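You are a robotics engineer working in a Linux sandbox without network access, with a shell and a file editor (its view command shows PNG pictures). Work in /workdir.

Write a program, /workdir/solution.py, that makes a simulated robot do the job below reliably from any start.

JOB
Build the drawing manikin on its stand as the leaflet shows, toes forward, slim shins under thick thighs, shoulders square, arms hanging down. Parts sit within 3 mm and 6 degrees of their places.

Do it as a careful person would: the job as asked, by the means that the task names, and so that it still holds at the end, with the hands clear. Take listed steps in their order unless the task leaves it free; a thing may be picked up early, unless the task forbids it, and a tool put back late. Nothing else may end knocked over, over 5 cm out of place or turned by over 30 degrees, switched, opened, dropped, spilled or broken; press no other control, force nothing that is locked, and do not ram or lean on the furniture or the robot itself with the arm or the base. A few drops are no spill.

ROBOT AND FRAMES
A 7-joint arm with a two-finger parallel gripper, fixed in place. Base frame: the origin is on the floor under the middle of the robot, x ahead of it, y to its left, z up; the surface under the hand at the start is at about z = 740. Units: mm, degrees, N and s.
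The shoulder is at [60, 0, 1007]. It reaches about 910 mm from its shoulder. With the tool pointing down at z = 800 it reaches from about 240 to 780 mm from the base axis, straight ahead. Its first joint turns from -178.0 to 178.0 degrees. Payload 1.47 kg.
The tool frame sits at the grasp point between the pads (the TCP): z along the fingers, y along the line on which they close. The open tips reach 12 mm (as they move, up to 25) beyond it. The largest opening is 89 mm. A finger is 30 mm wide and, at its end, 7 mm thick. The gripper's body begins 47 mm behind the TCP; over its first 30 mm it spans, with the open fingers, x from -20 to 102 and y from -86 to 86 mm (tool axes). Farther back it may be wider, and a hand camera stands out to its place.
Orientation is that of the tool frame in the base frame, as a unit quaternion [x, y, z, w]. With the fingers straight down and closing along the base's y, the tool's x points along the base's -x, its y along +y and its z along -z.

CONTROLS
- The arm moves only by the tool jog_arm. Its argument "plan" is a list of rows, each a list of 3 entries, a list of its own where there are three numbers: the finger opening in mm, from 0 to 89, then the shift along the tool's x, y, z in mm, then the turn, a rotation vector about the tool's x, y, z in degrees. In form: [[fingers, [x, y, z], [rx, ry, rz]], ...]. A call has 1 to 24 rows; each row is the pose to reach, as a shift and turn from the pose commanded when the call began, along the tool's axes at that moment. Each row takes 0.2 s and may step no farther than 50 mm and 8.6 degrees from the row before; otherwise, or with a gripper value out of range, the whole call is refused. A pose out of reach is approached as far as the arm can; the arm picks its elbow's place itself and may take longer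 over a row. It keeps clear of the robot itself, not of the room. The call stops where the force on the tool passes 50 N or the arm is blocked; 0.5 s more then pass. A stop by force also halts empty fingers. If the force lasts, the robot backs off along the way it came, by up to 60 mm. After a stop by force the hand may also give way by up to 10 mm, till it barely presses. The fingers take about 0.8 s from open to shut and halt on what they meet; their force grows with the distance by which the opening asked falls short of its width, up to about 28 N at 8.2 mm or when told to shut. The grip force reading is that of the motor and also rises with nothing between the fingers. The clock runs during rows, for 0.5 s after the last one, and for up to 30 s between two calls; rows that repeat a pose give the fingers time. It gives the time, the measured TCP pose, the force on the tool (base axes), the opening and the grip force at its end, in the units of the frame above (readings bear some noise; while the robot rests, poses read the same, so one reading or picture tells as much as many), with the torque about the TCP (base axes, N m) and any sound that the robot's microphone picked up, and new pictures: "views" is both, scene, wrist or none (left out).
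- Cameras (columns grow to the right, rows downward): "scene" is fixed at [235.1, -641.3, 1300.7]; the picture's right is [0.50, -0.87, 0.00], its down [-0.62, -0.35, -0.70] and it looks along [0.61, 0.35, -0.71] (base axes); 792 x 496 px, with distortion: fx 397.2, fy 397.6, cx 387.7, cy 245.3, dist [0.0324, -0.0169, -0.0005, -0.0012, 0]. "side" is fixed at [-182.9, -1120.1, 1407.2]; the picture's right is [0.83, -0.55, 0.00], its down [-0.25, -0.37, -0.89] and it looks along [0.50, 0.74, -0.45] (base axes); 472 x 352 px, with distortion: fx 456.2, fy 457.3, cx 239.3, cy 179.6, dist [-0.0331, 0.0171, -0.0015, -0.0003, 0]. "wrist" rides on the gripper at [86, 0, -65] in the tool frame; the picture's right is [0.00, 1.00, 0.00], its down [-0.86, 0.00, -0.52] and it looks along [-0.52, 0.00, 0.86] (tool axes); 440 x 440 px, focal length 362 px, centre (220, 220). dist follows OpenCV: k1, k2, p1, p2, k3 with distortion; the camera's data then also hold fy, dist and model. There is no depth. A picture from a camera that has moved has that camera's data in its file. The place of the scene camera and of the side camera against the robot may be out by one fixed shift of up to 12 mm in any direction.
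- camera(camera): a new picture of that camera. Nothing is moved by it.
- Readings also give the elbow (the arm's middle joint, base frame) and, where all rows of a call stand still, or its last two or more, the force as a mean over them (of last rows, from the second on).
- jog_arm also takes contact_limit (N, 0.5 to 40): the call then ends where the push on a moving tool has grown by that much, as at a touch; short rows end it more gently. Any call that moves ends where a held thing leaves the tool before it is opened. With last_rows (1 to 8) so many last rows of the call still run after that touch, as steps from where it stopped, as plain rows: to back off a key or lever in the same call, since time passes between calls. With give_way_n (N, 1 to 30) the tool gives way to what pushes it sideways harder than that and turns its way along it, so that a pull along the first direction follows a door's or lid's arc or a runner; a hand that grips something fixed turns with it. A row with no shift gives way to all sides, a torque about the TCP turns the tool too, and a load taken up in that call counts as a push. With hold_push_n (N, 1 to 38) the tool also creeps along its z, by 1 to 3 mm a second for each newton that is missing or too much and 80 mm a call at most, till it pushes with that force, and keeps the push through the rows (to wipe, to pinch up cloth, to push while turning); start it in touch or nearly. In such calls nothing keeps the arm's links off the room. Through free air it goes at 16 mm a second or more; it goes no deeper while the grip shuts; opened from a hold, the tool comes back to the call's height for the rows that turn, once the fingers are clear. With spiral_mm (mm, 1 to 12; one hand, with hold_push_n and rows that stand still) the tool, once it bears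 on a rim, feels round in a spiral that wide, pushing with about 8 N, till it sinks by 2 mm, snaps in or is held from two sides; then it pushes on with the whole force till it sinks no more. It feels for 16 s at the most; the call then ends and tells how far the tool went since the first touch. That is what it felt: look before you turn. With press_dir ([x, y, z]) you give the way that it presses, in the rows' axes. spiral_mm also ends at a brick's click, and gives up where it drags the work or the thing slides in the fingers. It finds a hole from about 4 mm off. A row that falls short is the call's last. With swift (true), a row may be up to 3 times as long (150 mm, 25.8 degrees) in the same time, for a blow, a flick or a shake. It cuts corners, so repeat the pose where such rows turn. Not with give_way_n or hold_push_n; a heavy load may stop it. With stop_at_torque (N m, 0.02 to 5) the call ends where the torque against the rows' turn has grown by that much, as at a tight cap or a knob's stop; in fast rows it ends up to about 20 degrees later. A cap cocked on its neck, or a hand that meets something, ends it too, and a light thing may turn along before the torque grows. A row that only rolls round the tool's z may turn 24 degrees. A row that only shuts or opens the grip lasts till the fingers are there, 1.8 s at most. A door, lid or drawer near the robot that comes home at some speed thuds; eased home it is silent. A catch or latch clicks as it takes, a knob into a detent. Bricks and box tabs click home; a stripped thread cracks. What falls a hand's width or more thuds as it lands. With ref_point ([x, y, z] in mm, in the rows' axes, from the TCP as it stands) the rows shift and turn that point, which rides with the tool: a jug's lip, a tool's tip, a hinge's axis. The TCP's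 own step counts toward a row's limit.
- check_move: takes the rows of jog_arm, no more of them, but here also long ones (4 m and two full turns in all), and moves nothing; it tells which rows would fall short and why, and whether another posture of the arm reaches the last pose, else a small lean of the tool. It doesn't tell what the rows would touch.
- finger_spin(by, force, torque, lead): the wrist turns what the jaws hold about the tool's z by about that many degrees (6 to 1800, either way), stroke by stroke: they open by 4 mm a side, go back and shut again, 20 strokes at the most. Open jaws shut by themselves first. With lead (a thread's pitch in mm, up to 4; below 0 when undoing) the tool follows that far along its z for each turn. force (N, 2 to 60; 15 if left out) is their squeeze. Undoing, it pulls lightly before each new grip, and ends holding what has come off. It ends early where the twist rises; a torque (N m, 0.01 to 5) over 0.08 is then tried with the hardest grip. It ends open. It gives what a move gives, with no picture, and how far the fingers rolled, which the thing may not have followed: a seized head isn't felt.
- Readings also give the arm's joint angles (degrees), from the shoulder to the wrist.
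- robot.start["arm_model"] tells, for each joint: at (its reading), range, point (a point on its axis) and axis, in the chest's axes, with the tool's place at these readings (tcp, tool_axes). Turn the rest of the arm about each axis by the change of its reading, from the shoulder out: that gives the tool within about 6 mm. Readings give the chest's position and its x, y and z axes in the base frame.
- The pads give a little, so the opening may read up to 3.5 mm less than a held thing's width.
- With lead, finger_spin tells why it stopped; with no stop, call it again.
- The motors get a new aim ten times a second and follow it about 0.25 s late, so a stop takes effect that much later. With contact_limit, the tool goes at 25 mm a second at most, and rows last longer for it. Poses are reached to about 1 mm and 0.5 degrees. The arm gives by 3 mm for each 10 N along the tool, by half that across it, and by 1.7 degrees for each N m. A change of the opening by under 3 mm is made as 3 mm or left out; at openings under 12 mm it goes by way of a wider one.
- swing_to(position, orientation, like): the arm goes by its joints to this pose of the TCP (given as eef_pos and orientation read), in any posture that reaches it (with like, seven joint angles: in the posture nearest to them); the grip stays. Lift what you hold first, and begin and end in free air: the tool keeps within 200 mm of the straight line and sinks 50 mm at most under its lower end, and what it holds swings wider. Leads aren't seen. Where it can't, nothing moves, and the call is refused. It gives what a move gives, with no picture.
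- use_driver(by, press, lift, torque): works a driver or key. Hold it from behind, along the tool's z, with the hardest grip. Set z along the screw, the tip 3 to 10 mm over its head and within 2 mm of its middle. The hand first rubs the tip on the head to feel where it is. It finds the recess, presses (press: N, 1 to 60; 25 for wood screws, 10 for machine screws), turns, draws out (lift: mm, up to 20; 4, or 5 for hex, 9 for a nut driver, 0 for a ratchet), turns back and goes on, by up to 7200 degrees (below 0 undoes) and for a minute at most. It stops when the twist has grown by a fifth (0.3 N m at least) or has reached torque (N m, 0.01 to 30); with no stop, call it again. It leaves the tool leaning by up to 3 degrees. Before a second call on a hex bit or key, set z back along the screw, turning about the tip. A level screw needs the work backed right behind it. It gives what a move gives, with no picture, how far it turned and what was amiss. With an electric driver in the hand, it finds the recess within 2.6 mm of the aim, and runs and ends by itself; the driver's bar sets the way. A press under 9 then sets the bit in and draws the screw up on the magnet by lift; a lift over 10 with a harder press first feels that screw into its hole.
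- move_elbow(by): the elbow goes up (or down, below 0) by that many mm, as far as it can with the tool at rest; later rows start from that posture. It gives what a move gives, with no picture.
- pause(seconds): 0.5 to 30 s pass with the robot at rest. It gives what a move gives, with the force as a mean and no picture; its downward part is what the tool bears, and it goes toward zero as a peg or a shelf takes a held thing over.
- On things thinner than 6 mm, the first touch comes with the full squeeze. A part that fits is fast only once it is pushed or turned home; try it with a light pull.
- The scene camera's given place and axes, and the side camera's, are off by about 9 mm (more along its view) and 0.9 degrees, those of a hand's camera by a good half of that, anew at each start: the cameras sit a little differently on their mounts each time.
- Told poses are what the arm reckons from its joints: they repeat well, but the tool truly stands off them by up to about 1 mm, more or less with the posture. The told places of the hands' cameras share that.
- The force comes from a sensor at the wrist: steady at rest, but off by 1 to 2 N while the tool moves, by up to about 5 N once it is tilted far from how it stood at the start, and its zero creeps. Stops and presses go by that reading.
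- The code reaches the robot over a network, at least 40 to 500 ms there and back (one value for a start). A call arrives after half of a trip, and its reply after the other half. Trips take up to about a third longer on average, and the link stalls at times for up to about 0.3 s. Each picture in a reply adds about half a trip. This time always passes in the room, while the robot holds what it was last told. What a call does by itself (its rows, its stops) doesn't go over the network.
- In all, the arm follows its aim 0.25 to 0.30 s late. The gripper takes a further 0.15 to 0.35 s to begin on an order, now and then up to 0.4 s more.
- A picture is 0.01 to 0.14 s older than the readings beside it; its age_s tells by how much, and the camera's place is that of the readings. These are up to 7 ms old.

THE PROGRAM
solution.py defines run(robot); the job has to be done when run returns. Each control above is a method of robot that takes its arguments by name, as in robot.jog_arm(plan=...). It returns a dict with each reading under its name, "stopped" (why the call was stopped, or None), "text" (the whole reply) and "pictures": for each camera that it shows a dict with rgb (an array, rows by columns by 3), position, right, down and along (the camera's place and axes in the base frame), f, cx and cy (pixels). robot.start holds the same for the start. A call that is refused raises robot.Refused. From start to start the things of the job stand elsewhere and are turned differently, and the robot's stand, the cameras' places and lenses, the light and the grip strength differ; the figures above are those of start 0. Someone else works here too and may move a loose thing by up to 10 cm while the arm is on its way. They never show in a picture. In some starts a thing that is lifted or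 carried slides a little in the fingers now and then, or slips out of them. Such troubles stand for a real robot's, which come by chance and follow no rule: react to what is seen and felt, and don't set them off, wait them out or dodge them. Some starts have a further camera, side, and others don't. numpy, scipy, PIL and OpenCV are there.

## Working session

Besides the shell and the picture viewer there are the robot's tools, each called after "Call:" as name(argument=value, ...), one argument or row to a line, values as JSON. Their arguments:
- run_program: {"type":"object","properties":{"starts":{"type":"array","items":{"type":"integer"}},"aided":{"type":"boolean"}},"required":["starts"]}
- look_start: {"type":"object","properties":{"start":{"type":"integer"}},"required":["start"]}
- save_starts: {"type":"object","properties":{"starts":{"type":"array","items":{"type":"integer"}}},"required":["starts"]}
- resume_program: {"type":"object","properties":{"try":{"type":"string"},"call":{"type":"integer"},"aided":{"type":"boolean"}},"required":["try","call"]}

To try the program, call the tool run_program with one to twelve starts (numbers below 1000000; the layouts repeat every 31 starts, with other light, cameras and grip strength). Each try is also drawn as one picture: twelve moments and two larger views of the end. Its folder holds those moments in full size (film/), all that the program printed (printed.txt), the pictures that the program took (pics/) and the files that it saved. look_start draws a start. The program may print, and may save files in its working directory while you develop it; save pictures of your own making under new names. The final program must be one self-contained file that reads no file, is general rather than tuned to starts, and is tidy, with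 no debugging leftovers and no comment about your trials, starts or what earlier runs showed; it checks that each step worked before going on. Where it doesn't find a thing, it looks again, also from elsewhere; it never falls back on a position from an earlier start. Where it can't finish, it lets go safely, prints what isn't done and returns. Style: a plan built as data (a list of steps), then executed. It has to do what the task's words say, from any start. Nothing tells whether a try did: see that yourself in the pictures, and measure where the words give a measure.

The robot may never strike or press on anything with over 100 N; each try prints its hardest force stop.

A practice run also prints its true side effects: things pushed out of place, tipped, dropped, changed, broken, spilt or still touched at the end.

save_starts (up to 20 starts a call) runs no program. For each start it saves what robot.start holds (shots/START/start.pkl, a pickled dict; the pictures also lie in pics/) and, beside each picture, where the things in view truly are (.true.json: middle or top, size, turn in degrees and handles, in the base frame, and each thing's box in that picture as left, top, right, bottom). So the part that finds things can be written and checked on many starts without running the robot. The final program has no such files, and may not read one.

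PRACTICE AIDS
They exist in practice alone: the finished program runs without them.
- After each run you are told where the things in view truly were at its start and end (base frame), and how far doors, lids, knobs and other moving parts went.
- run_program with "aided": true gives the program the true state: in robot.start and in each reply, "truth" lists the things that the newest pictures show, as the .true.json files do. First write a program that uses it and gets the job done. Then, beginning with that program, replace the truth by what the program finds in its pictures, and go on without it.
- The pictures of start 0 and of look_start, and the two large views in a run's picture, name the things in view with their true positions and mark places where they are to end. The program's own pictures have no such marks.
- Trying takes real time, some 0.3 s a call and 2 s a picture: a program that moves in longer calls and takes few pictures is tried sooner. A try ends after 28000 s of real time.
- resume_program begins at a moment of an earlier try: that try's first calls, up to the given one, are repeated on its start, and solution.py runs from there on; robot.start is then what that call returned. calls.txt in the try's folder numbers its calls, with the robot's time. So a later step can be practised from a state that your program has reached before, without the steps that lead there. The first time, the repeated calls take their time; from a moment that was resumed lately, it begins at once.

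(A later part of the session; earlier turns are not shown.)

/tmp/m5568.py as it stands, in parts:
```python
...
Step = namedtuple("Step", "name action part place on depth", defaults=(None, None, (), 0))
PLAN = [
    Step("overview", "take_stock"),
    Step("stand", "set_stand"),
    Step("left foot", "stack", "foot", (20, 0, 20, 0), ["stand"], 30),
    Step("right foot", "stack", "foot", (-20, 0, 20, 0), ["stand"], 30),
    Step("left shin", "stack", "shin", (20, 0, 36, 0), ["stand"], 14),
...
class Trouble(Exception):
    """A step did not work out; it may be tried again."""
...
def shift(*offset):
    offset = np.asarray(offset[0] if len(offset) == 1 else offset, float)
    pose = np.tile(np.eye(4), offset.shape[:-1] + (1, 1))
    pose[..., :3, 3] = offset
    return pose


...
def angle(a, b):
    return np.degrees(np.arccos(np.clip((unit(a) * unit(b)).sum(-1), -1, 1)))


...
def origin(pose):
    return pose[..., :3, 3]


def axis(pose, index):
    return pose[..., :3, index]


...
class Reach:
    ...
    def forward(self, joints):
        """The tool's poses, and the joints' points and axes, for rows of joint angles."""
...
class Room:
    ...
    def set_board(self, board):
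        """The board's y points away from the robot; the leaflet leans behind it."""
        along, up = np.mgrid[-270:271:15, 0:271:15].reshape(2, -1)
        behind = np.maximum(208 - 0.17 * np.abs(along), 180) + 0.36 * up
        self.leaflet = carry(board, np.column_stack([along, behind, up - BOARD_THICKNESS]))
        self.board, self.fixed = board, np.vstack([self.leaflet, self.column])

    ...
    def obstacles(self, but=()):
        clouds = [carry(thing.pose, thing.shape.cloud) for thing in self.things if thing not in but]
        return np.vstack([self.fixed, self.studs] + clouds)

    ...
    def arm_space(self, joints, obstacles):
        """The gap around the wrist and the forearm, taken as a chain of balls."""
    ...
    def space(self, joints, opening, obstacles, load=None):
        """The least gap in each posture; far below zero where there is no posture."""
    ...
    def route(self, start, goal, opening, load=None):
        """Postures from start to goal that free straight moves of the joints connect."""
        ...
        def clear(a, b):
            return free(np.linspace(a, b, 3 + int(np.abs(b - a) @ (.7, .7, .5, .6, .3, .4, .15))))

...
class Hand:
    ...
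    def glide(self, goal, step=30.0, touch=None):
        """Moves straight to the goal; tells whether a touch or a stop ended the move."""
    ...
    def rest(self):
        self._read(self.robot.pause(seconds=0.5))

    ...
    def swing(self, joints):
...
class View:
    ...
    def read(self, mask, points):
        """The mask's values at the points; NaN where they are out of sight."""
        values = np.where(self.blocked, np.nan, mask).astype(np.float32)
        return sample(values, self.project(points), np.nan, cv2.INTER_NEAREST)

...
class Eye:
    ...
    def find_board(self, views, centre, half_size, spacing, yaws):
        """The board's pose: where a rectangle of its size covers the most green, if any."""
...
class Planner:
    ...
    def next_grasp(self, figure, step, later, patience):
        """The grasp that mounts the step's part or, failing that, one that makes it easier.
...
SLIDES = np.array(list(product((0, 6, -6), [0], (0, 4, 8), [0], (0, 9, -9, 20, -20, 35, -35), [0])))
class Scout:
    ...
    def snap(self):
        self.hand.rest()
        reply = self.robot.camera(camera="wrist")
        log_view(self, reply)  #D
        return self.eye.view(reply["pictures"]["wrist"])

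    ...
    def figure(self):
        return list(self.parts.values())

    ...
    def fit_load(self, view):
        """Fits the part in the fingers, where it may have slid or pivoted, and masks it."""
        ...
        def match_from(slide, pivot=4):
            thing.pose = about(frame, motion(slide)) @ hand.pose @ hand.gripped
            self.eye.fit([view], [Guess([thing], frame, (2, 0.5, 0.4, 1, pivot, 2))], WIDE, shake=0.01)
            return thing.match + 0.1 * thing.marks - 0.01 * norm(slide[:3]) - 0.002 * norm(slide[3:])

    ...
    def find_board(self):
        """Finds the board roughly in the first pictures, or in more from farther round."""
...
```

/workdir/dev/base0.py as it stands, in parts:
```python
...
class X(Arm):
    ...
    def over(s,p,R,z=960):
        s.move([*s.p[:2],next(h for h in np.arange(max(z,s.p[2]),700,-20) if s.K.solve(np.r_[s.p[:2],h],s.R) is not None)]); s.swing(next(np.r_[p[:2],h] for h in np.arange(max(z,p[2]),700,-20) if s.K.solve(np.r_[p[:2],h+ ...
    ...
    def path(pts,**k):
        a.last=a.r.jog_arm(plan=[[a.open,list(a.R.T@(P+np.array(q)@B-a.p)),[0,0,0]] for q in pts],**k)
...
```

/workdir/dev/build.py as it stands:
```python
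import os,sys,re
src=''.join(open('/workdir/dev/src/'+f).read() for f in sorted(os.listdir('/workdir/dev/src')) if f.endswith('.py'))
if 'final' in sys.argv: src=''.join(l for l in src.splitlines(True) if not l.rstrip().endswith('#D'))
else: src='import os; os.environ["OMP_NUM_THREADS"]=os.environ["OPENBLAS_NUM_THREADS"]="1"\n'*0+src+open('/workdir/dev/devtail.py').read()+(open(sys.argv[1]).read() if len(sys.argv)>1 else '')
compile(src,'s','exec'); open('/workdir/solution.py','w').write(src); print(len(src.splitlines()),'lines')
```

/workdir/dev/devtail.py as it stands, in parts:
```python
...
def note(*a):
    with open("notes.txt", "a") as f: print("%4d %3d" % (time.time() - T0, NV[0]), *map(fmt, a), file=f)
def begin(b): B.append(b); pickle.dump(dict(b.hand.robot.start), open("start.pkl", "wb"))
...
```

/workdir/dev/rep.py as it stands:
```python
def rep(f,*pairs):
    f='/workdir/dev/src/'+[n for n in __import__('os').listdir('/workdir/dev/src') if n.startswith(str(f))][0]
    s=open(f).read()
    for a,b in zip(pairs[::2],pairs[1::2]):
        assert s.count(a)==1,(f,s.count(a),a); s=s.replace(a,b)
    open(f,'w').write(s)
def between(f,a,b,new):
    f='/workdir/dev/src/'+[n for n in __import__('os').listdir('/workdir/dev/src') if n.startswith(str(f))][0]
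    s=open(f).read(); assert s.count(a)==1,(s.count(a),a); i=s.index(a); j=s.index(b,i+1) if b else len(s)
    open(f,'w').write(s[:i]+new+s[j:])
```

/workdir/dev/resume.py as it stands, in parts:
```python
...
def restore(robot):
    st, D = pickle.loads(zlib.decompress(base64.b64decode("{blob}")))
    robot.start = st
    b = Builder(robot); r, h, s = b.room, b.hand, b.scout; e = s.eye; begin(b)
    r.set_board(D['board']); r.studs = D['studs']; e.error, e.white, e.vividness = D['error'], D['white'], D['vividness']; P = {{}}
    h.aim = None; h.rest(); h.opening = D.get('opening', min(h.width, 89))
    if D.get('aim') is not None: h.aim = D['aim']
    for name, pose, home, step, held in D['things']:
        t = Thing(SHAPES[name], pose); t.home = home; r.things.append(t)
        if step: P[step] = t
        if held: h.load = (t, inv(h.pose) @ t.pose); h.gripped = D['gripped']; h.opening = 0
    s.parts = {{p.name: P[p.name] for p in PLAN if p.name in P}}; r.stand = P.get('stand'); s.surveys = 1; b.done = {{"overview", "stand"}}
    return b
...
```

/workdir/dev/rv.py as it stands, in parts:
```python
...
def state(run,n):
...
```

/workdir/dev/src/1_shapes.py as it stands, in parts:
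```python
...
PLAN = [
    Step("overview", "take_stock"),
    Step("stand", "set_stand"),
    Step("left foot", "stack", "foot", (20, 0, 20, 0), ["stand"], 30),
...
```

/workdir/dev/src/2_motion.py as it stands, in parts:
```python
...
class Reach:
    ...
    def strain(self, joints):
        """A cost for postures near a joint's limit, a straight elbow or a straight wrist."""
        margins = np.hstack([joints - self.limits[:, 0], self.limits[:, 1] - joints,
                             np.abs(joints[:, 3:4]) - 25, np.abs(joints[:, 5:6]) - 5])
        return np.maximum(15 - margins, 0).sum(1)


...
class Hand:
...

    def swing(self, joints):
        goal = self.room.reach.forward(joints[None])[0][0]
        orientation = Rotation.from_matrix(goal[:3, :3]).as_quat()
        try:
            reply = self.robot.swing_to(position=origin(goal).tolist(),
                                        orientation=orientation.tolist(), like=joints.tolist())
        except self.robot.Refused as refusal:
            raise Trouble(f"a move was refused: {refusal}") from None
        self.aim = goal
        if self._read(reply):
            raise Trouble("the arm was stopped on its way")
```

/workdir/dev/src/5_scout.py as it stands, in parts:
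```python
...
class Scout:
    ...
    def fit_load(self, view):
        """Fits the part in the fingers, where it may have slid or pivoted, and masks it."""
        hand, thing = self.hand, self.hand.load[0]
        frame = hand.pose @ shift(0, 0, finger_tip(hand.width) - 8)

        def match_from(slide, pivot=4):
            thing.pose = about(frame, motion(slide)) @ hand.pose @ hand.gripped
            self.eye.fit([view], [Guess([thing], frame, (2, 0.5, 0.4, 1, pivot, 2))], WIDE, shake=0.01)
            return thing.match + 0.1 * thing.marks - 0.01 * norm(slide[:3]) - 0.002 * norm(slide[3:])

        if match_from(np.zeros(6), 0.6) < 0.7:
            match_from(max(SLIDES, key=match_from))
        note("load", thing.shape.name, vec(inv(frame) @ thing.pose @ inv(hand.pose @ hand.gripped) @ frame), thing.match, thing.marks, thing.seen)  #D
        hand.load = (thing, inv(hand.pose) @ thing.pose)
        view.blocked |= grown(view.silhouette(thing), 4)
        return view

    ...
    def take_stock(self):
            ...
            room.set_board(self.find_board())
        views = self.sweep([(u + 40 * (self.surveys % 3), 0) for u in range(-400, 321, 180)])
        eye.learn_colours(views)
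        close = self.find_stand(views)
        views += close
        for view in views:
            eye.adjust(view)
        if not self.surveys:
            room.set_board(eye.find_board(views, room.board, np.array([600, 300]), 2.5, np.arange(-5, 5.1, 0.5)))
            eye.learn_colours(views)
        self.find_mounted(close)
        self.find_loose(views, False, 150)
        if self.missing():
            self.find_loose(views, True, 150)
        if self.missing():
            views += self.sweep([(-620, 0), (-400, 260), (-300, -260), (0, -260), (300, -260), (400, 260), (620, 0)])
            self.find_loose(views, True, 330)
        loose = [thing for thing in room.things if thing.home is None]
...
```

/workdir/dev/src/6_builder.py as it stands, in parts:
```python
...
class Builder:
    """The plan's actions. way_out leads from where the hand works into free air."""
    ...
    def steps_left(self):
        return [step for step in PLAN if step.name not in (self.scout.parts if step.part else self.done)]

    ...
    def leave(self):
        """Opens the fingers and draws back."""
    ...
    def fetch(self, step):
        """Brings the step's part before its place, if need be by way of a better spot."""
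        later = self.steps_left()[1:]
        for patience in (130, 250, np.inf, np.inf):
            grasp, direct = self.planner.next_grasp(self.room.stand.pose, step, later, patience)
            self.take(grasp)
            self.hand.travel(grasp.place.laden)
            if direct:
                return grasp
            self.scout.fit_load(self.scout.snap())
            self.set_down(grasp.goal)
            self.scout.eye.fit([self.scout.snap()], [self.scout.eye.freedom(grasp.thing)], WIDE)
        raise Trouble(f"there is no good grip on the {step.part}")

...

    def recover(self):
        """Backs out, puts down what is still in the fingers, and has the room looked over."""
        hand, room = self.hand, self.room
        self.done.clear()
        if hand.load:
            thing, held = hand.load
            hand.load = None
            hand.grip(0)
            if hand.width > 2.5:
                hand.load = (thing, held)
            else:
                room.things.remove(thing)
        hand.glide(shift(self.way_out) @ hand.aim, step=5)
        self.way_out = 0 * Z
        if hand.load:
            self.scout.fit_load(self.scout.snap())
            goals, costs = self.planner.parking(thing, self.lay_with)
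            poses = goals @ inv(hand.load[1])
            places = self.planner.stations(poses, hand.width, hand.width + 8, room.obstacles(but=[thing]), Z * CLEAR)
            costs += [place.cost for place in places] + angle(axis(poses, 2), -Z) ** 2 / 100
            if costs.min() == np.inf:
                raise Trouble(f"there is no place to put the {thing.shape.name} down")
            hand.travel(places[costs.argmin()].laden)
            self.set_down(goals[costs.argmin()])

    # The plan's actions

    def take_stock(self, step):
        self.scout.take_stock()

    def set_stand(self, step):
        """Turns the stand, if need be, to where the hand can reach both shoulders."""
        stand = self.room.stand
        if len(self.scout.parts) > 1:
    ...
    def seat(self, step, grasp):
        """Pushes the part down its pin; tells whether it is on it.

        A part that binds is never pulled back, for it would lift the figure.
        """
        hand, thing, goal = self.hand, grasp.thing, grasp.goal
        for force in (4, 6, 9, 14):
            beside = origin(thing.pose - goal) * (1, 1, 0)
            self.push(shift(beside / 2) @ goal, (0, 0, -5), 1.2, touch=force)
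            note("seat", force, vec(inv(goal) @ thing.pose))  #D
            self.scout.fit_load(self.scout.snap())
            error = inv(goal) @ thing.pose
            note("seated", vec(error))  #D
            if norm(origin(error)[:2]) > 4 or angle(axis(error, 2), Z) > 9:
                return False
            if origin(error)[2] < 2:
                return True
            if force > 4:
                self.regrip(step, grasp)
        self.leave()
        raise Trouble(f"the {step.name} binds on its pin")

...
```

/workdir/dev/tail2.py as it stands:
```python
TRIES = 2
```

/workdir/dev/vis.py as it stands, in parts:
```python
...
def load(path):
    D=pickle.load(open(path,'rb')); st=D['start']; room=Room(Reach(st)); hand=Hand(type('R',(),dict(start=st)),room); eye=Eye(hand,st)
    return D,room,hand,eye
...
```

View /tmp/a.png

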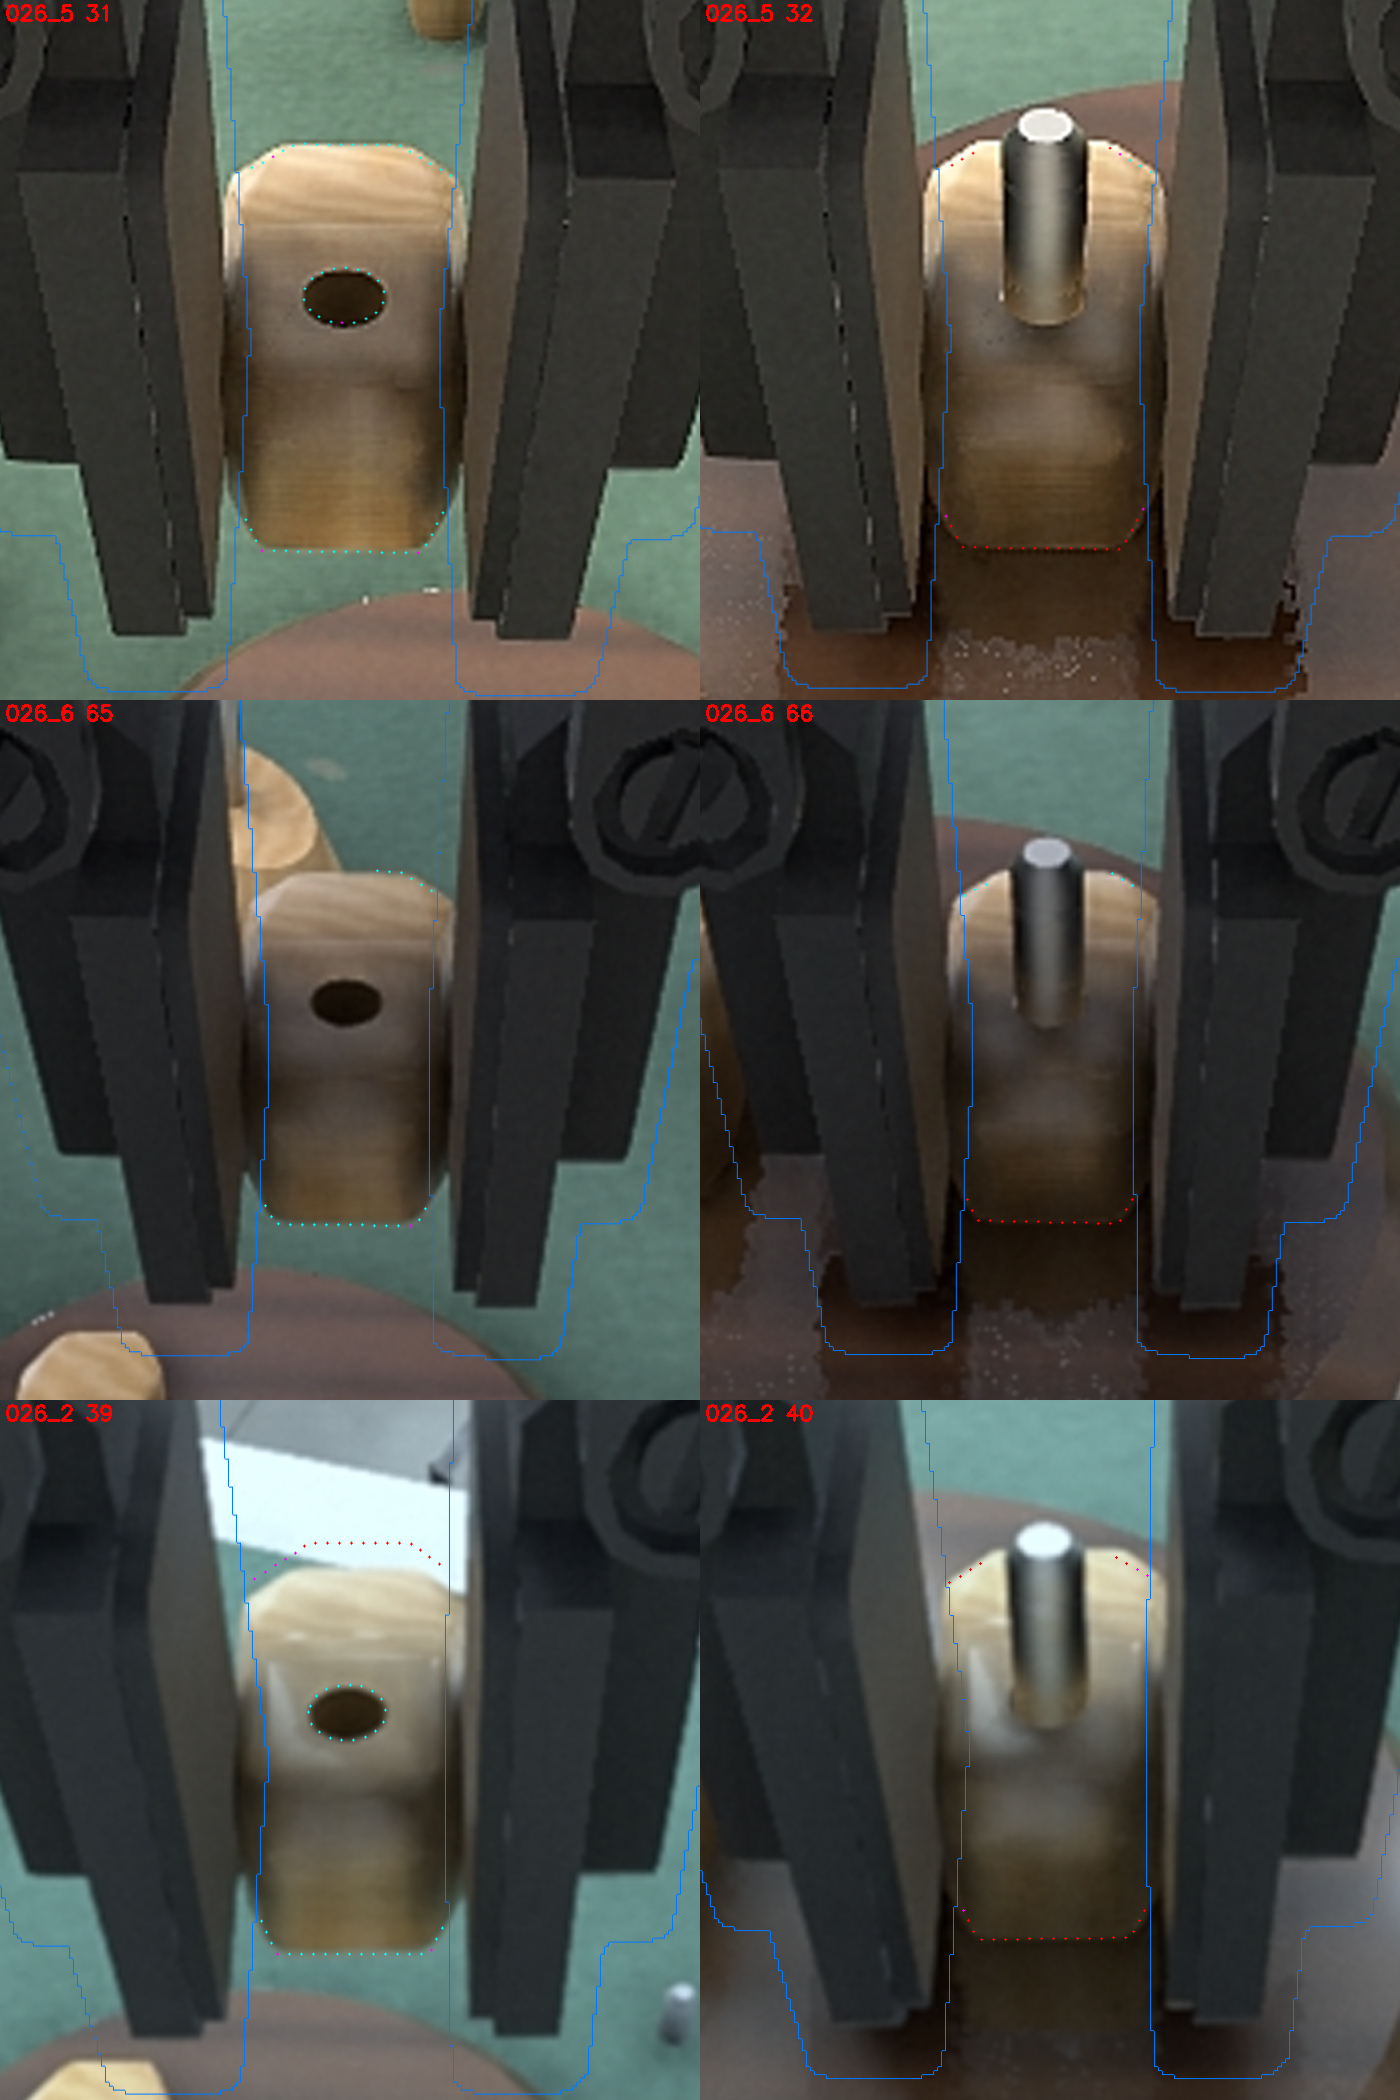

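```bash
cd /workdir/runs/026_start0; ls; grep -n "refus" -i calls.txt | head; tail -150 calls.txt | head -40; cd /workdir/dev; cat > tmp/f2.py <<'E'
import sys; sys.path.insert(0,'/workdir/dev')
from rv import *
for n0 in (53,69):
    b,v=state('026_0',n0); step=[s for s in PLAN if s.name=='right thigh'][0]
    print(b.hand.joints)
    g,d=b.planner.next_grasp(b.room.stand.pose,step,[],130); print(g.cost,g.pick.laden,g.place.laden)
    b2,v=state('026_0',n0+1); print('at',b2.hand.joints,origin(b2.hand.pose),axis(b2.hand.pose,2))
    r=b2.room.route(g.pick.laden,g.place.laden,28,b2.hand.load)
    for a,c in zip(r,r[1:]):
        count = int(np.max(np.abs(c - a) / (55, 35, 35, 35, 55, 45, 170))) + 1
        for p in np.linspace(a,c,count+1): print(p,origin(b.room.reach.forward(p[None])[0][0]))
print(b.room.reach.limits.T)
E
OMP_NUM_THREADS=1 python tmp/f2.py
```

```text
calls.txt
film
film.png
notes.txt
pics
printed.txt
solution.py
start.pkl
v
235 420.6 s swing_to
236 421.8 s swing_to
237 423.1 s pause
238 423.3 s camera
239 425.1 s swing_to
240 426.6 s swing_to
241 427.9 s pause
242 428.1 s camera
243 429.6 s swing_to
244 430.8 s swing_to
245 432.1 s pause
246 432.3 s camera
247 434.5 s jog_arm
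248 436.1 s jog_arm
249 439.5 s jog_arm
250 442.3 s jog_arm
251 443.6 s pause
252 443.9 s camera
253 445.4 s jog_arm
254 447.6 s jog_arm
255 449.2 s jog_arm
256 450.5 s pause
257 450.7 s camera
258 453.4 s jog_arm
259 456.8 s swing_to
260 459.0 s swing_to
261 460.3 s pause
262 460.5 s camera
263 461.7 s jog_arm
264 466.6 s jog_arm
265 468.1 s jog_arm
266 470.3 s jog_arm
267 474.5 s swing_to
268 475.7 s swing_to
269 477.0 s pause
270 477.2 s camera
271 478.7 s swing_to
272 480.0 s pause
273 480.2 s camera
274 481.6 s swing_to
[ -19.7  -10.7    1.6  146.2 -159.1  -47.3   72.6]
12.475666865995821 [ -13.48  -14.11    0.    143.05 -160.95  -52.21   79.88] [-21.5  -21.67   0.   141.48  -5.33  45.8   18.13]
at [ -20.   -18.4    3.8  140.1 -109.8  -16.6   59.4] [ 526.4    3.6 1029.8] [ 0.81  0.03 -0.59]
[ -13.48  -14.11    0.    143.05 -160.95  -52.21   79.88] [294.14  24.92 914.24]
[ -15.84  -18.51    0.    140.78 -108.92  -15.9    59.24] [ 525.8     6.24 1030.14]
[-18.21 -22.91   0.   138.51 -56.88  20.4   38.61] [ 536.52 -169.68 1100.72]
[-20.58 -27.31   0.   136.24  -4.85  56.71  17.97] [ 426.31 -152.2  1034.2 ]
[-20.58 -27.31   0.   136.24  -4.85  56.71  17.97] [ 426.31 -152.2  1034.2 ]
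[-21.5  -21.67   0.   141.48  -5.33  45.8   18.13] [ 438.81 -161.42  976.24]
[ -33.5  -10.5    1.1  144.2 -159.2  -42.    99. ]
12.506900780558267 [ -28.5   -12.32    0.    139.74 -161.75  -46.89  106.04] [-21.45 -21.62   0.   141.43  -5.42  45.82  18.44]
at [ -26.9  -16.7    1.1  137.6 -111.7  -12.6   76.9] [ 533.1  -97.2 1037.2] [ 0.8  -0.17 -0.57]
[ -28.5   -12.32    0.    139.74 -161.75  -46.89  106.04] [326.42 -62.01 914.25]
[ -25.84  -17.3     0.    138.56 -109.48  -12.36   76.79] [ 531.76  -95.32 1038.17]
[-23.18 -22.27   0.   137.37 -57.2   22.18  47.53] [ 519.74 -217.56 1102.83]
[-20.52 -27.25   0.   136.19  -4.93  56.72  18.28] [ 426.58 -152.11 1034.2 ]
[-20.52 -27.25   0.   136.19  -4.93  56.72  18.28] [ 426.58 -152.11 1034.2 ]
[-21.45 -21.62   0.   141.43  -5.42  45.82  18.44] [ 439.05 -161.37  976.24]
[[-168. -109. -168.    4. -168.  -88. -168.]
 [ 168.  111.  168.  174.  168.  171.  168.]]
```

```bash
cd /workdir/dev; cat > tmp/e1.py <<'E'
import sys; sys.path.insert(0,'/workdir/dev')
from rep import *
between(5,"        if match_from(np.zeros(6), 0.6) < 0.7:","        note(\"load\"","""        unmoved = match_from(np.zeros(6), 0.6)
        if unmoved < 0.7 and match_from(max(SLIDES, key=match_from)) < unmoved + 0.15:
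            match_from(np.zeros(6), 0.6)
""")
rep(6,"""        A part that binds is never pulled back, for it would lift the figure.
""","""        A part that binds is never pulled back, for it would lift the figure. Where the pin
        has come through a short part, it hides it, and the depth alone tells.
""","""            self.scout.fit_load(self.scout.snap())
            error = inv(goal) @ thing.pose
""","""            if not -1.5 < origin(thing.pose - goal)[2] < step.depth - thing.shape.points[:, 2].max():
                self.scout.fit_load(self.scout.snap())
            error = inv(goal) @ thing.pose
""")
rep(2,"""        \"\"\"A cost for postures near a joint's limit, a straight elbow or a straight wrist.\"\"\"""","""        \"\"\"A cost for a joint near its limit, a straight elbow, a straight or flipped wrist.\"\"\"""",
"return np.maximum(15 - margins, 0).sum(1)","return np.maximum(15 - margins, 0).sum(1) + 20 * (joints[:, 5] < 0)")
E
python tmp/e1.py
cat > tmp/b1.py <<'E'
def run(robot):
    b = restore(robot); h = b.hand
    A = np.array([-15.84,-18.51,0,140.78,-108.92,-15.9,59.24]); C = np.array([-20.58,-27.31,0,136.24,-4.85,56.71,17.97])
    def go(name, q, like=True):
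        goal = b.room.reach.forward(q[None])[0][0]; o = Rotation.from_matrix(goal[:3,:3]).as_quat()
        t = time.time()
        try:
            r = robot.swing_to(position=origin(goal).tolist(), orientation=o.tolist(), **(dict(like=q.tolist()) if like else {}))
            note(name, 'ok', q, np.array(r['joint angles']), r['time'], r['text'][:0], time.time()-t); return True
        except robot.Refused as e:
            note(name, 'refused', q, e, time.time()-t); return False
    for s in (0.5, 0.15, 0.25, 0.35, 0.42, 0.6, 0.75, 1):
        if go('share %.2f' % s, A + s*(C-A)): go('back', A)
    go('nolike', A + 0.5*(C-A), False)
    go('C', C)
    for s in (0.75, 0.6, 0.5, 0.4, 0.3, 0.2, 0.1, 0): go('down %.2f' % s, A + s*(C-A))
E
python resume.py 026_0 54 tmp/b1.py
```

```text
1766 lines
try 026_start0 call 304
```

Call:
resume_program(
  try="026_start0",
  call=304,
  aided=true,
)

```text
start 0: the program ran to its end; ended at 551 s after 21 calls; force stops 0; side effects: manikin thigh is still touched; picture: runs/027_start0/film.png
truly, at the start (base frame, mm): manikin stand middle [458.0, -176.0, 774.0], turned 94.0 degrees; manikin foot middle [310.0, 126.0, 757.0], turned -130.0 degrees; manikin shin middle [404.0, 42.0, 791.0], turned 139.0 degrees; manikin thigh middle [295.0, 29.0, 795.0], turned -84.0 degrees; manikin foot middle [404.0, -459.0, 757.0], turned 100.0 degrees; manikin shin middle [330.0, -166.0, 791.0], turned 21.0 degrees; manikin thigh middle [584.0, -65.0, 795.0], turned -3.0 degrees; manikin hips middle [454.0, 19.0, 783.0], turned -85.0 degrees; manikin waist ball middle [442.0, 213.0, 759.0], turned 168.0 degrees; manikin chest middle [540.0, -409.0, 787.0], turned 141.0 degrees; manikin head middle [578.0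, -288.0, 775.0], turned -145.0 degrees; manikin arm middle [434.0, 264.0, 757.0], turned 91.0 degrees; manikin arm middle [452.0, -509.0, 757.0], turned -89.0 degrees; manikin work board middle [441.0, -123.0, 750.0], turned -89.0 degrees; manikin leaflet middle [764.0, -80.0, 873.0], turned -80.0 degrees
truly, at the end (base frame, mm): manikin stand middle [458.0, -175.0, 774.0], turned 143.0 degrees; manikin foot middle [466.0, -197.0, 777.0], turned -37.0 degrees; manikin shin middle [442.0, -163.0, 827.0], turned -59.0 degrees; manikin thigh middle [541.0, 6.0, 1019.0], turned -117.0 degrees; manikin foot middle [435.0, -173.0, 777.0], turned -36.0 degrees; manikin shin middle [474.0, -187.0, 827.0], turned -1.0 degrees; manikin thigh middle [474.0, -187.0, 901.0], turned 146.0 degrees; manikin hips middle [454.0, 19.0, 783.0], turned -85.0 degrees; manikin waist ball middle [442.0, 213.0, 759.0], turned 168.0 degrees; manikin chest middle [540.0, -409.0, 787.0], turned 141.0 degrees; manikin head middle [578.0, -288.0, 775.0], turned -145.0 degrees; manikin arm middle [434.0, 261.0, 755.0], turned 91.0 degrees; manikin arm middle [452.0, -507.0, 755.0], turned -89.0 degrees; manikin leaflet middle [764.0, -80.0, 873.0], turned -80.0 degrees; manikin work board middle [441.0, -123.0, 750.0], turned -89.0 degrees
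```

```bash
cd /workdir; cat runs/027_start0/notes.txt | cut -c1-220
```

```text
 730   0 share 0.50 refused [-18.21 -22.91   0.   138.51 -56.88  20.41  38.61] it found no way there; nothing moved 0.53
 732   0 share 0.15 ok [-16.55 -19.83   0.   140.1  -93.31  -5.01  53.05] [-15.5 -19.8  -1.  140.3 -93.   -4.9  52.4] 538.80  2.04
 734   0 back ok [ -15.84  -18.51    0.    140.78 -108.92  -15.9    59.24] [ -16.   -18.5    0.1  140.9 -108.4  -16.1   58.8] 540.20  2.03
 736   0 share 0.25 ok [-17.02 -20.71   0.   139.65 -82.9    2.25  48.92] [-17.  -20.8  -0.1 139.6 -83.    2.2  48.7] 541.90  2.41
 739   0 back ok [ -15.84  -18.51    0.    140.78 -108.92  -15.9    59.24] [ -16.2  -18.7    0.2  141.  -107.9  -16.    58.2] 543.50  2.20
 739   0 share 0.35 refused [-17.5  -21.59   0.   139.19 -72.5    9.51  44.8 ] it found no way there; nothing moved 0.51
 740   0 share 0.42 refused [-17.83 -22.21   0.   138.87 -65.21  14.6   41.91] it found no way there; nothing moved 0.70
 740   0 share 0.60 refused [-18.68 -23.79   0.   138.06 -46.48  27.67  34.48] it found no way there; nothing moved 0.56
 741   0 share 0.75 refused [-19.39 -25.11   0.   137.38 -30.87  38.56  28.29] it found no way there; nothing moved 0.60
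 742   0 share 1.00 refused [-20.58 -27.31   0.   136.24  -4.85  56.71  17.97] it found no way there; nothing moved 0.79
 743   0 nolike refused [-18.21 -22.91   0.   138.51 -56.88  20.41  38.61] it found no way there; nothing moved 1.37
 744   0 C refused [-20.58 -27.31   0.   136.24  -4.85  56.71  17.97] it found no way there; nothing moved 0.70
 745   0 down 0.75 refused [-19.39 -25.11   0.   137.38 -30.87  38.56  28.29] it found no way there; nothing moved 0.71
 745   0 down 0.60 refused [-18.68 -23.79   0.   138.06 -46.48  27.67  34.48] it found no way there; nothing moved 0.62
 746   0 down 0.50 refused [-18.21 -22.91   0.   138.51 -56.88  20.41  38.61] it found no way there; nothing moved 0.59
 746   0 down 0.40 refused [-17.74 -22.03   0.   138.96 -67.29  13.14  42.73] it found no way there; nothing moved 0.49
 747   0 down 0.30 refused [-17.26 -21.15   0.   139.42 -77.7    5.88  46.86] it found no way there; nothing moved 0.44
 749   0 down 0.20 ok [-16.79 -20.27   0.   139.87 -88.11  -1.38  50.99] [-16.1 -20.4  -0.5 140.1 -86.3  -1.1  49.3] 547.80  1.99
 751   0 down 0.10 ok [-16.31 -19.39   0.   140.33 -98.51  -8.64  55.11] [-14.7 -19.8  -1.5 141.4 -94.4  -8.1  50.5] 549.80  2.78
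 754   0 down 0.00 ok [ -15.84  -18.51    0.    140.78 -108.92  -15.9    59.24] [ -17.6  -18.4    1.6  140.3 -109.5  -16.5   60. ] 551.20  2.28
```

```bash
cd /workdir/dev; cat > tmp/f2.py <<'E'
import sys; sys.path.insert(0,'/workdir/dev')
from rv import *
b,v=state('026_0',54)
A = np.array([-15.84,-18.51,0,140.78,-108.92,-15.9,59.24]); C = np.array([-20.58,-27.31,0,136.24,-4.85,56.71,17.97])
obs=b.room.obstacles(but=[b.hand.load[0]])
for s in np.arange(-.5,1.01,.1):
    q=A+s*(C-A); T,P,_=b.room.reach.forward(q[None]); T=T[0]
    print('%.1f'%s,origin(T),'z',axis(T,2),'x',axis(T,0),'tilt %.0f'%angle(axis(T,2),-Z),'load %.0f'%angle(axis(T@b.hand.load[1],2),Z),P[0,5],P[0,6],b.room.space(q[None],28,obs,b.hand.load),b.room.arm_space(q[None],obs))
E
OMP_NUM_THREADS=1 python tmp/f2.py; sed -n 296,306p /workdir/runs/026_start0/calls.txt
```

```text
-0.5 [294.16  24.94 914.25] z [ 0.07  0.25 -0.97] x [0.25 0.93 0.26] tilt 15 load 0 [ 346.5   -68.6  1149.25] [ 284.15  -12.4  1058.97] [87.7] [98.52]
-0.4 [347.24  44.24 924.99] z [ 0.26  0.29 -0.92] x [0.28 0.89 0.36] tilt 23 load 11 [ 344.92  -70.72 1156.27] [ 307.78    0.4  1062.69] [93.32] [100.54]
-0.3 [400.17  52.18 944.57] z [ 0.45  0.29 -0.85] x [0.31 0.84 0.45] tilt 32 load 21 [ 343.15  -72.78 1163.31] [ 333.29    8.75 1071.38] [76.17] [102.61]
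-0.2 [449.51  48.03 970.59] z [ 0.6   0.24 -0.76] x [0.34 0.78 0.52] tilt 41 load 30 [ 341.22  -74.76 1170.36] [ 359.04   11.7  1084.32] [93.19] [104.73]
-0.1 [ 492.2    32.22 1000.16] z [ 0.73  0.16 -0.67] x [0.38 0.72 0.58] tilt 48 load 37 [ 339.1   -76.68 1177.4 ] [ 383.4     8.81 1100.43] [99.] [106.88]
-0.0 [ 525.81    6.26 1030.16] z [ 0.81  0.04 -0.59] x [0.42 0.65 0.63] tilt 54 load 43 [ 336.81  -78.52 1184.45] [ 404.87    0.18 1118.34] [99.] [109.08]
0.1 [ 548.77  -27.34 1057.57] z [ 0.84 -0.09 -0.53] x [0.48 0.57 0.67] tilt 58 load 47 [ 334.35  -80.28 1191.49] [ 422.25  -13.55 1136.57] [99.] [111.31]
0.2 [ 560.51  -65.38 1079.8 ] z [ 0.84 -0.23 -0.49] x [0.54 0.47 0.7 ] tilt 60 load 49 [ 331.72  -81.96 1198.51] [ 434.74  -31.25 1153.68] [99.] [113.58]
0.3 [ 561.4  -104.21 1094.92] z [ 0.8  -0.35 -0.49] x [0.6  0.35 0.72] tilt 61 load 49 [ 328.91  -83.54 1205.53] [ 441.98  -51.46 1168.38] [99.] [115.81]
0.4 [ 552.75 -140.14 1101.91] z [ 0.73 -0.45 -0.52] x [0.65 0.21 0.73] tilt 59 load 46 [ 325.94  -85.04 1212.52] [ 444.09  -72.45 1179.71] [99.] [118.06]
0.5 [ 536.52 -169.68 1100.74] z [ 0.63 -0.52 -0.58] x [0.7  0.06 0.71] tilt 55 load 42 [ 322.79  -86.44 1219.5 ] [ 441.58  -92.46 1187.13] [99.] [120.36]
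0.6 [ 515.16 -189.96 1092.37] z [ 0.53 -0.54 -0.66] x [ 0.73 -0.1   0.68] tilt 49 load 36 [ 319.49  -87.73 1226.45] [ 435.33 -109.79 1190.56] [99.] [122.7]
0.7 [ 491.24 -198.9  1078.72] z [ 0.43 -0.51 -0.75] x [ 0.75 -0.25  0.61] tilt 42 load 29 [ 316.01  -88.93 1233.37] [ 426.43 -122.98 1190.42] [76.05] [125.08]
0.8 [ 467.22 -195.41 1062.41] z [ 0.34 -0.43 -0.84] x [ 0.76 -0.39  0.51] tilt 33 load 20 [ 312.38  -90.01 1240.25] [ 416.03 -130.96 1187.57] [50.95] [127.49]
0.9 [ 445.1  -179.51 1046.5 ] z [ 0.27 -0.31 -0.91] x [ 0.77 -0.5   0.39] tilt 24 load 10 [ 308.59  -90.99 1247.09] [ 405.25 -133.09 1183.24] [35.9] [129.94]
1.0 [ 426.29 -152.23 1034.21] z [ 0.21 -0.15 -0.97] x [ 0.78 -0.57  0.26] tilt 15 load 0 [ 304.64  -91.84 1253.9 ] [ 395.03 -129.24 1178.89] [44.01] [132.43]
296 521.0 s jog_arm
297 525.0 s jog_arm
298 526.6 s jog_arm
299 528.8 s jog_arm
300 532.4 s swing_to
301 533.6 s jog_arm
302 534.6 s jog_arm
303 535.9 s pause
304 536.1 s camera
305 543.6 s swing_to
306 547.6 s jog_arm
```

View /workdir/runs/027_start0/film.png

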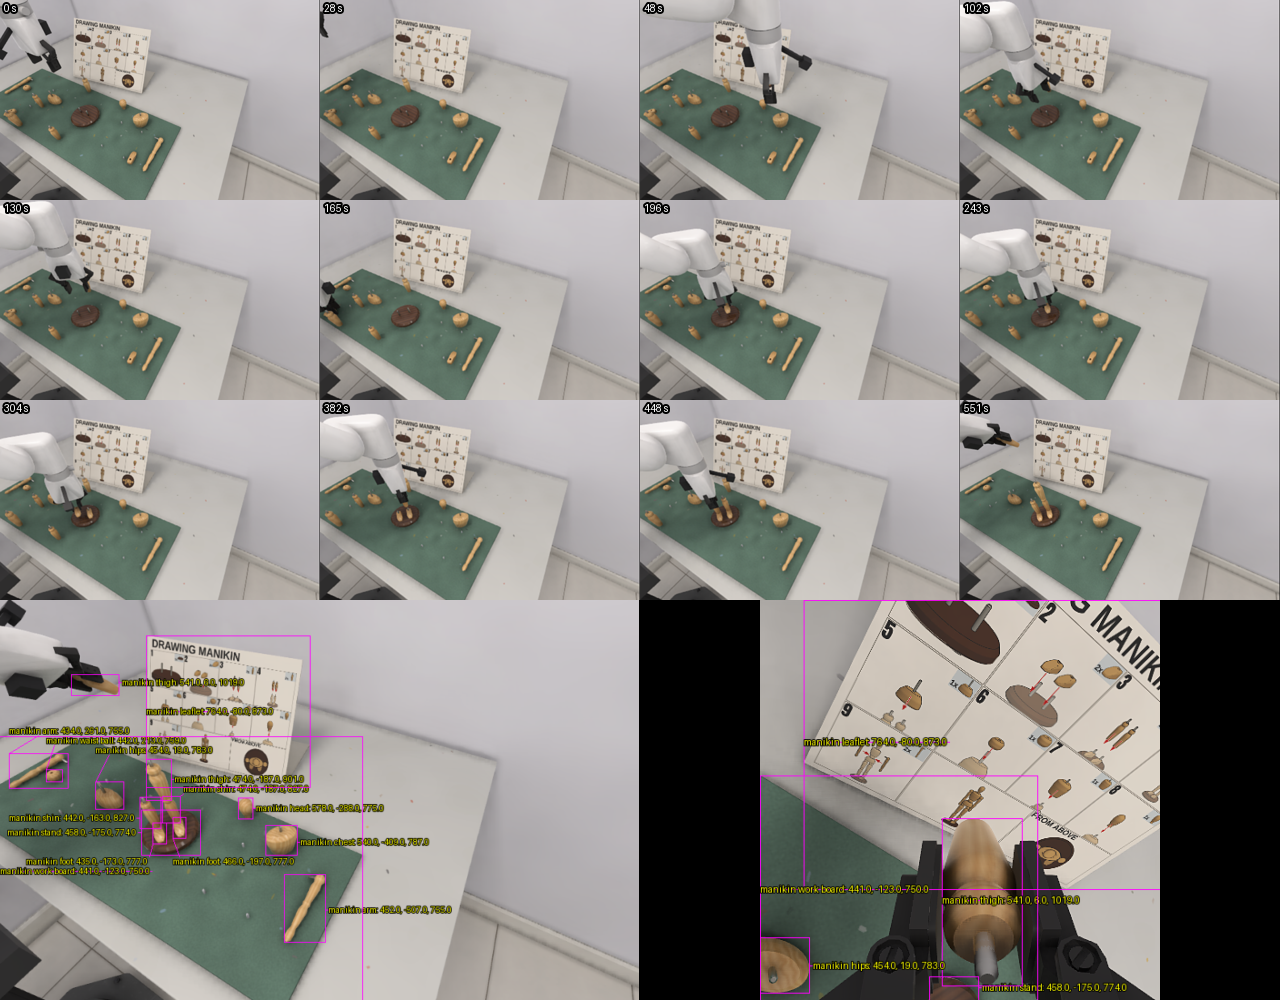

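```bash
cd /workdir/dev; cat > tmp/b1.py <<'E'
def run(robot):
    b = restore(robot); h = b.hand
    A = np.array([-15.84,-18.51,0,140.78,-108.92,-15.9,59.24]); C = np.array([-20.58,-27.31,0,136.24,-4.85,56.71,17.97])
    def go(name, q, like=True):
        goal = b.room.reach.forward(q[None])[0][0]; o = Rotation.from_matrix(goal[:3,:3]).as_quat()
        try:
            r = robot.swing_to(position=origin(goal).tolist(), orientation=o.tolist(), **(dict(like=q.tolist()) if like else {}))
            note(name, 'ok', q, np.array(r['joint angles']), r['time']); return True
        except robot.Refused as e:
            note(name, 'refused', q, e); return False
    for s in (0.22, 0.3, 0.4, 0.5, 0.75, 1, 0.5, 0.3, 0.22, 0): go('share %.2f' % s, A + s*(C-A))
    for d in ((0,0,0,0,0,25,0),(0,0,0,0,35,0,0),(-25,0,0,0,0,0,0),(25,0,0,0,0,0,0),(0,-20,0,0,0,0,0),(0,0,0,0,0,0,-60)):
        if go('delta', A + d): go('back', A)
    h.aim = None; h.rest()
    for s in (0.15, 0.3, 0.5, 0.75, 1):
        short = h.glide(b.room.reach.forward((A + s*(C-A))[None])[0][0]); note('jog', s, short, h.joints)
    go('A', A); go('C', C)
E
python resume.py 026_0 54 tmp/b1.py
```

```text
1767 lines
try 026_start0 call 304
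```

Call:
resume_program(
  try="026_start0",
  call=304,
  aided=true,
)

```text
start 0: the program ran to its end; ended at 588 s after 31 calls; force stops 0; side effects: manikin thigh is still touched; picture: runs/028_start0/film.png
truly, at the start (base frame, mm): manikin stand middle [458.0, -176.0, 774.0], turned 94.0 degrees; manikin foot middle [310.0, 126.0, 757.0], turned -130.0 degrees; manikin shin middle [404.0, 42.0, 791.0], turned 139.0 degrees; manikin thigh middle [295.0, 29.0, 795.0], turned -84.0 degrees; manikin foot middle [404.0, -459.0, 757.0], turned 100.0 degrees; manikin shin middle [330.0, -166.0, 791.0], turned 21.0 degrees; manikin thigh middle [584.0, -65.0, 795.0], turned -3.0 degrees; manikin hips middle [454.0, 19.0, 783.0], turned -85.0 degrees; manikin waist ball middle [442.0, 213.0, 759.0], turned 168.0 degrees; manikin chest middle [540.0, -409.0, 787.0], turned 141.0 degrees; manikin head middle [578.0, -288.0, 775.0], turned -145.0 degrees; manikin arm middle [434.0, 264.0, 757.0], turned 91.0 degrees; manikin arm middle [452.0, -509.0, 757.0], turned -89.0 degrees; manikin work board middle [441.0, -123.0, 750.0], turned -89.0 degrees; manikin leaflet middle [764.0, -80.0, 873.0], turned -80.0 degrees
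truly, at the end (base frame, mm): manikin stand middle [458.0, -175.0, 774.0], turned 143.0 degrees; manikin foot middle [466.0, -197.0, 777.0], turned -37.0 degrees; manikin shin middle [442.0, -163.0, 827.0], turned -59.0 degrees; manikin thigh middle [540.0, 7.0, 1018.0], turned -117.0 degrees; manikin foot middle [435.0, -173.0, 777.0], turned -36.0 degrees; manikin shin middle [474.0, -187.0, 827.0], turned -1.0 degrees; manikin thigh middle [474.0, -187.0, 901.0], turned 146.0 degrees; manikin hips middle [454.0, 19.0, 783.0], turned -85.0 degrees; manikin waist ball middle [442.0, 213.0, 759.0], turned 168.0 degrees; manikin chest middle [540.0, -409.0, 787.0], turned 141.0 degrees; manikin head middle [578.0, -288.0, 775.0], turned -145.0 degrees; manikin arm middle [434.0, 261.0, 755.0], turned 91.0 degrees; manikin arm middle [452.0, -507.0, 755.0], turned -89.0 degrees; manikin leaflet middle [764.0, -80.0, 873.0], turned -80.0 degrees; manikin work board middle [441.0, -123.0, 750.0], turned -89.0 degrees
```

```bash
cd /workdir; cat runs/028_start0/notes.txt | cut -c1-220
```

```text
   4   0 share 0.22 ok [-16.88 -20.45   0.   139.78 -86.02   0.07  50.16] [-17.  -20.3   0.1 139.5 -87.3   0.   51.4] 538.90
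   6   0 share 0.30 ok [-17.26 -21.15   0.   139.42 -77.7    5.88  46.86] [-16.2 -21.2  -0.8 139.3 -77.9   6.2  46.9] 540.10
   7   0 share 0.40 ok [-17.74 -22.03   0.   138.96 -67.29  13.14  42.73] [-17.7 -22.1   0.1 138.9 -66.9  13.4  42.2] 541.30
   9   0 share 0.50 ok [-18.21 -22.91   0.   138.51 -56.88  20.41  38.61] [-18.7 -23.    0.3 138.6 -56.4  20.   38.2] 542.50
  11   0 share 0.75 ok [-19.39 -25.11   0.   137.38 -30.87  38.56  28.29] [-19.  -25.1  -0.3 137.2 -30.7  38.8  28.1] 543.90
  13   0 share 1.00 ok [-20.58 -27.31   0.   136.24  -4.85  56.71  17.97] [-20.2 -27.3  -0.2 136.3  -5.   56.7  18.1] 545.50
  16   0 share 0.50 ok [-18.21 -22.91   0.   138.51 -56.88  20.41  38.61] [-18.6 -22.9   0.3 138.5 -56.5  20.2  38.4] 547.50
  18   0 share 0.30 ok [-17.26 -21.15   0.   139.42 -77.7    5.88  46.86] [-17.5 -21.1   0.2 139.4 -78.    5.7  47.5] 548.90
  20   0 share 0.22 ok [-16.88 -20.45   0.   139.78 -86.02   0.07  50.16] [-18.2 -20.5   1.3 139.9 -85.6  -0.1  50. ] 550.10
  22   0 share 0.00 ok [ -15.84  -18.51    0.    140.78 -108.92  -15.9    59.24] [ -14.9  -18.4   -0.9  140.7 -109.3  -15.7   59.4] 551.70
  24   0 delta ok [ -15.84  -18.51    0.    140.78 -108.92    9.1    59.24] [ -15.6  -18.5   -0.1  140.9 -108.7    9.6   59. ] 553.20
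  26   0 back ok [ -15.84  -18.51    0.    140.78 -108.92  -15.9    59.24] [ -16.3  -18.6    0.5  140.6 -109.5  -16.    59.9] 554.70
  29   0 delta ok [-15.84 -18.51   0.   140.78 -73.92 -15.9   59.24] [-17.9 -18.5   1.7 140.7 -74.3 -16.7  60. ] 556.40
  31   0 back ok [ -15.84  -18.51    0.    140.78 -108.92  -15.9    59.24] [ -15.1  -18.5   -0.8  140.9 -108.6  -15.9   58.7] 558.00
  33   0 delta ok [ -40.84  -18.51    0.    140.78 -108.92  -15.9    59.24] [ -41.7  -18.7    0.9  140.7 -109.2  -15.9   59.6] 559.50
  36   0 back ok [ -15.84  -18.51    0.    140.78 -108.92  -15.9    59.24] [ -14.8  -18.8   -0.9  141.4 -107.8  -15.2   58. ] 561.20
  38   0 delta ok [   9.16  -18.51    0.    140.78 -108.92  -15.9    59.24] [   6.8  -18.6    2.2  140.8 -108.2  -16.7   58.9] 562.70
  41   0 back ok [ -15.84  -18.51    0.    140.78 -108.92  -15.9    59.24] [ -12.7  -18.7   -2.4  140.6 -110.8  -14.7   61. ] 565.00
  44   0 delta ok [ -15.84  -38.51    0.    140.78 -108.92  -15.9    59.24] [ -16.4  -38.7    0.1  141.9 -105.2  -16.1   55.4] 567.20
  46   0 back ok [ -15.84  -18.51    0.    140.78 -108.92  -15.9    59.24] [ -16.7  -18.4    0.6  141.2 -107.   -16.1   57.4] 568.60
  51   0 delta ok [ -15.84  -18.51    0.    140.78 -108.92  -15.9    -0.76] [ -14.9  -18.5   -1.2  141.3 -107.   -15.8   -2.9] 571.90
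  55   0 back ok [ -15.84  -18.51    0.    140.78 -108.92  -15.9    59.24] [ -14.9  -18.5   -1.1  141.3 -107.1  -15.8   57. ] 574.40
  59   0 jog 0.15 False [ -38.7  -20.    19.7  135.5 -106.8  -11.8   70.8]
  61   0 jog 0.30 False [ -82.   -32.2   50.9  126.8 -111.1  -22.8   95. ]
  63   0 jog 0.50 False [-108.6  -46.4   59.5  116.1 -118.3  -40.5  121.7]
  65   0 jog 0.75 False [-125.6  -50.2   63.7  107.9 -125.7  -61.1  140.2]
  68   0 jog 1 False [-131.7  -46.3   69.2  108.1 -129.6  -79.2  147.2]
  73   0 A ok [ -15.84  -18.51    0.    140.78 -108.92  -15.9    59.24] [ -16.2  -18.6    0.5  140.5 -109.9  -15.9   60.4] 587.20
  74   0 C refused [-20.58 -27.31   0.   136.24  -4.85  56.71  17.97] it found no way there; nothing moved
```

```bash
cd /workdir/dev; cat > tmp/e1.py <<'E'
import sys; sys.path.insert(0,'/workdir/dev')
from rep import *
rep(2,"""    def swing(self, joints):
""","""    def swing(self, joints):
        \"\"\"Goes straight to a posture; in two halves if the robot finds no way at once.\"\"\"
""","""            raise Trouble(f"a move was refused: {refusal}") from None
""","""            note("refused", self.joints, joints)  #D
            if np.abs(joints - self.joints).max() < 12:
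                raise Trouble(f"a move was refused: {refusal}") from None
            self.swing((self.joints + joints) / 2)
            return self.swing(joints)
""")
rep(1,"""    Step("overview", "take_stock"),
""","""    Step("free hand", "free_hand"),
    Step("overview", "take_stock"),
""")
rep(5,"""            room.set_board(eye.find_board(views, room.board, np.array([600, 300]), 2.5, np.arange(-5, 5.1, 0.5)))
""","""            board = eye.find_board(views, room.board, np.array([600, 300]), 2.5, np.arange(-5, 5.1, 0.5))
            room.set_board(room.board if board is None else board)
""")
s=open('/workdir/dev/src/6_builder.py').read()
i=s.index("    def recover(self):"); j=s.index("    # The plan's actions"); rec=s[i:j]
s=s[:i]+'''    def give_up(self):
        """Puts down what is in the fingers; if there is no other way, just where the hand is."""
        try:
            self.free_hand(None)
        except Trouble:
            if self.hand.load:
                self.hand.glide(shift(-500 * Z) @ self.hand.aim, step=5, touch=4)
                self.leave()

'''+s[j:]
rec=rec.replace("def recover(self):","def free_hand(self, step):").replace("Backs out, puts down what is still in the fingers, and has the room looked over.","Backs out and puts down what is still in the fingers after a trouble.").replace("        self.done.clear()\n","")
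s=s.replace("    def take_stock(self, step):",rec+"    def take_stock(self, step):")
s=s[:s.index("def run(robot):")]+'''def run(robot):
    """Does the plan's steps in order; after a trouble it starts over with what is left."""
    builder, failures = Builder(robot), Counter()
    begin(builder)  #D
    while steps := builder.steps_left():
        step = steps[0]
        note("STEP", step.name)  #D
        try:
            getattr(builder, step.action)(step)
            builder.done.add(step.name)
        except (Trouble, robot.Refused) as trouble:
            print(f"{step.name}: {trouble}")
            note("TROUBLE", trouble)  #D
            builder.done.clear()
            failures[step.name] += 1
            if failures[step.name] == TRIES:
                builder.give_up()
                print("Not done:", ", ".join(left.name for left in steps if left.part) or step.name)
                return
    print("The manikin is built.")
'''
open('/workdir/dev/src/6_builder.py','w').write(s)
E
python tmp/e1.py; sed -i 's/b.done = {{"overview", "stand"}}/b.done = {{"free hand", "overview", "stand"}}/' resume.py; echo "TRIES = 3" > tail2.py; python build.py tail2.py
```

```text
1753 lines
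```

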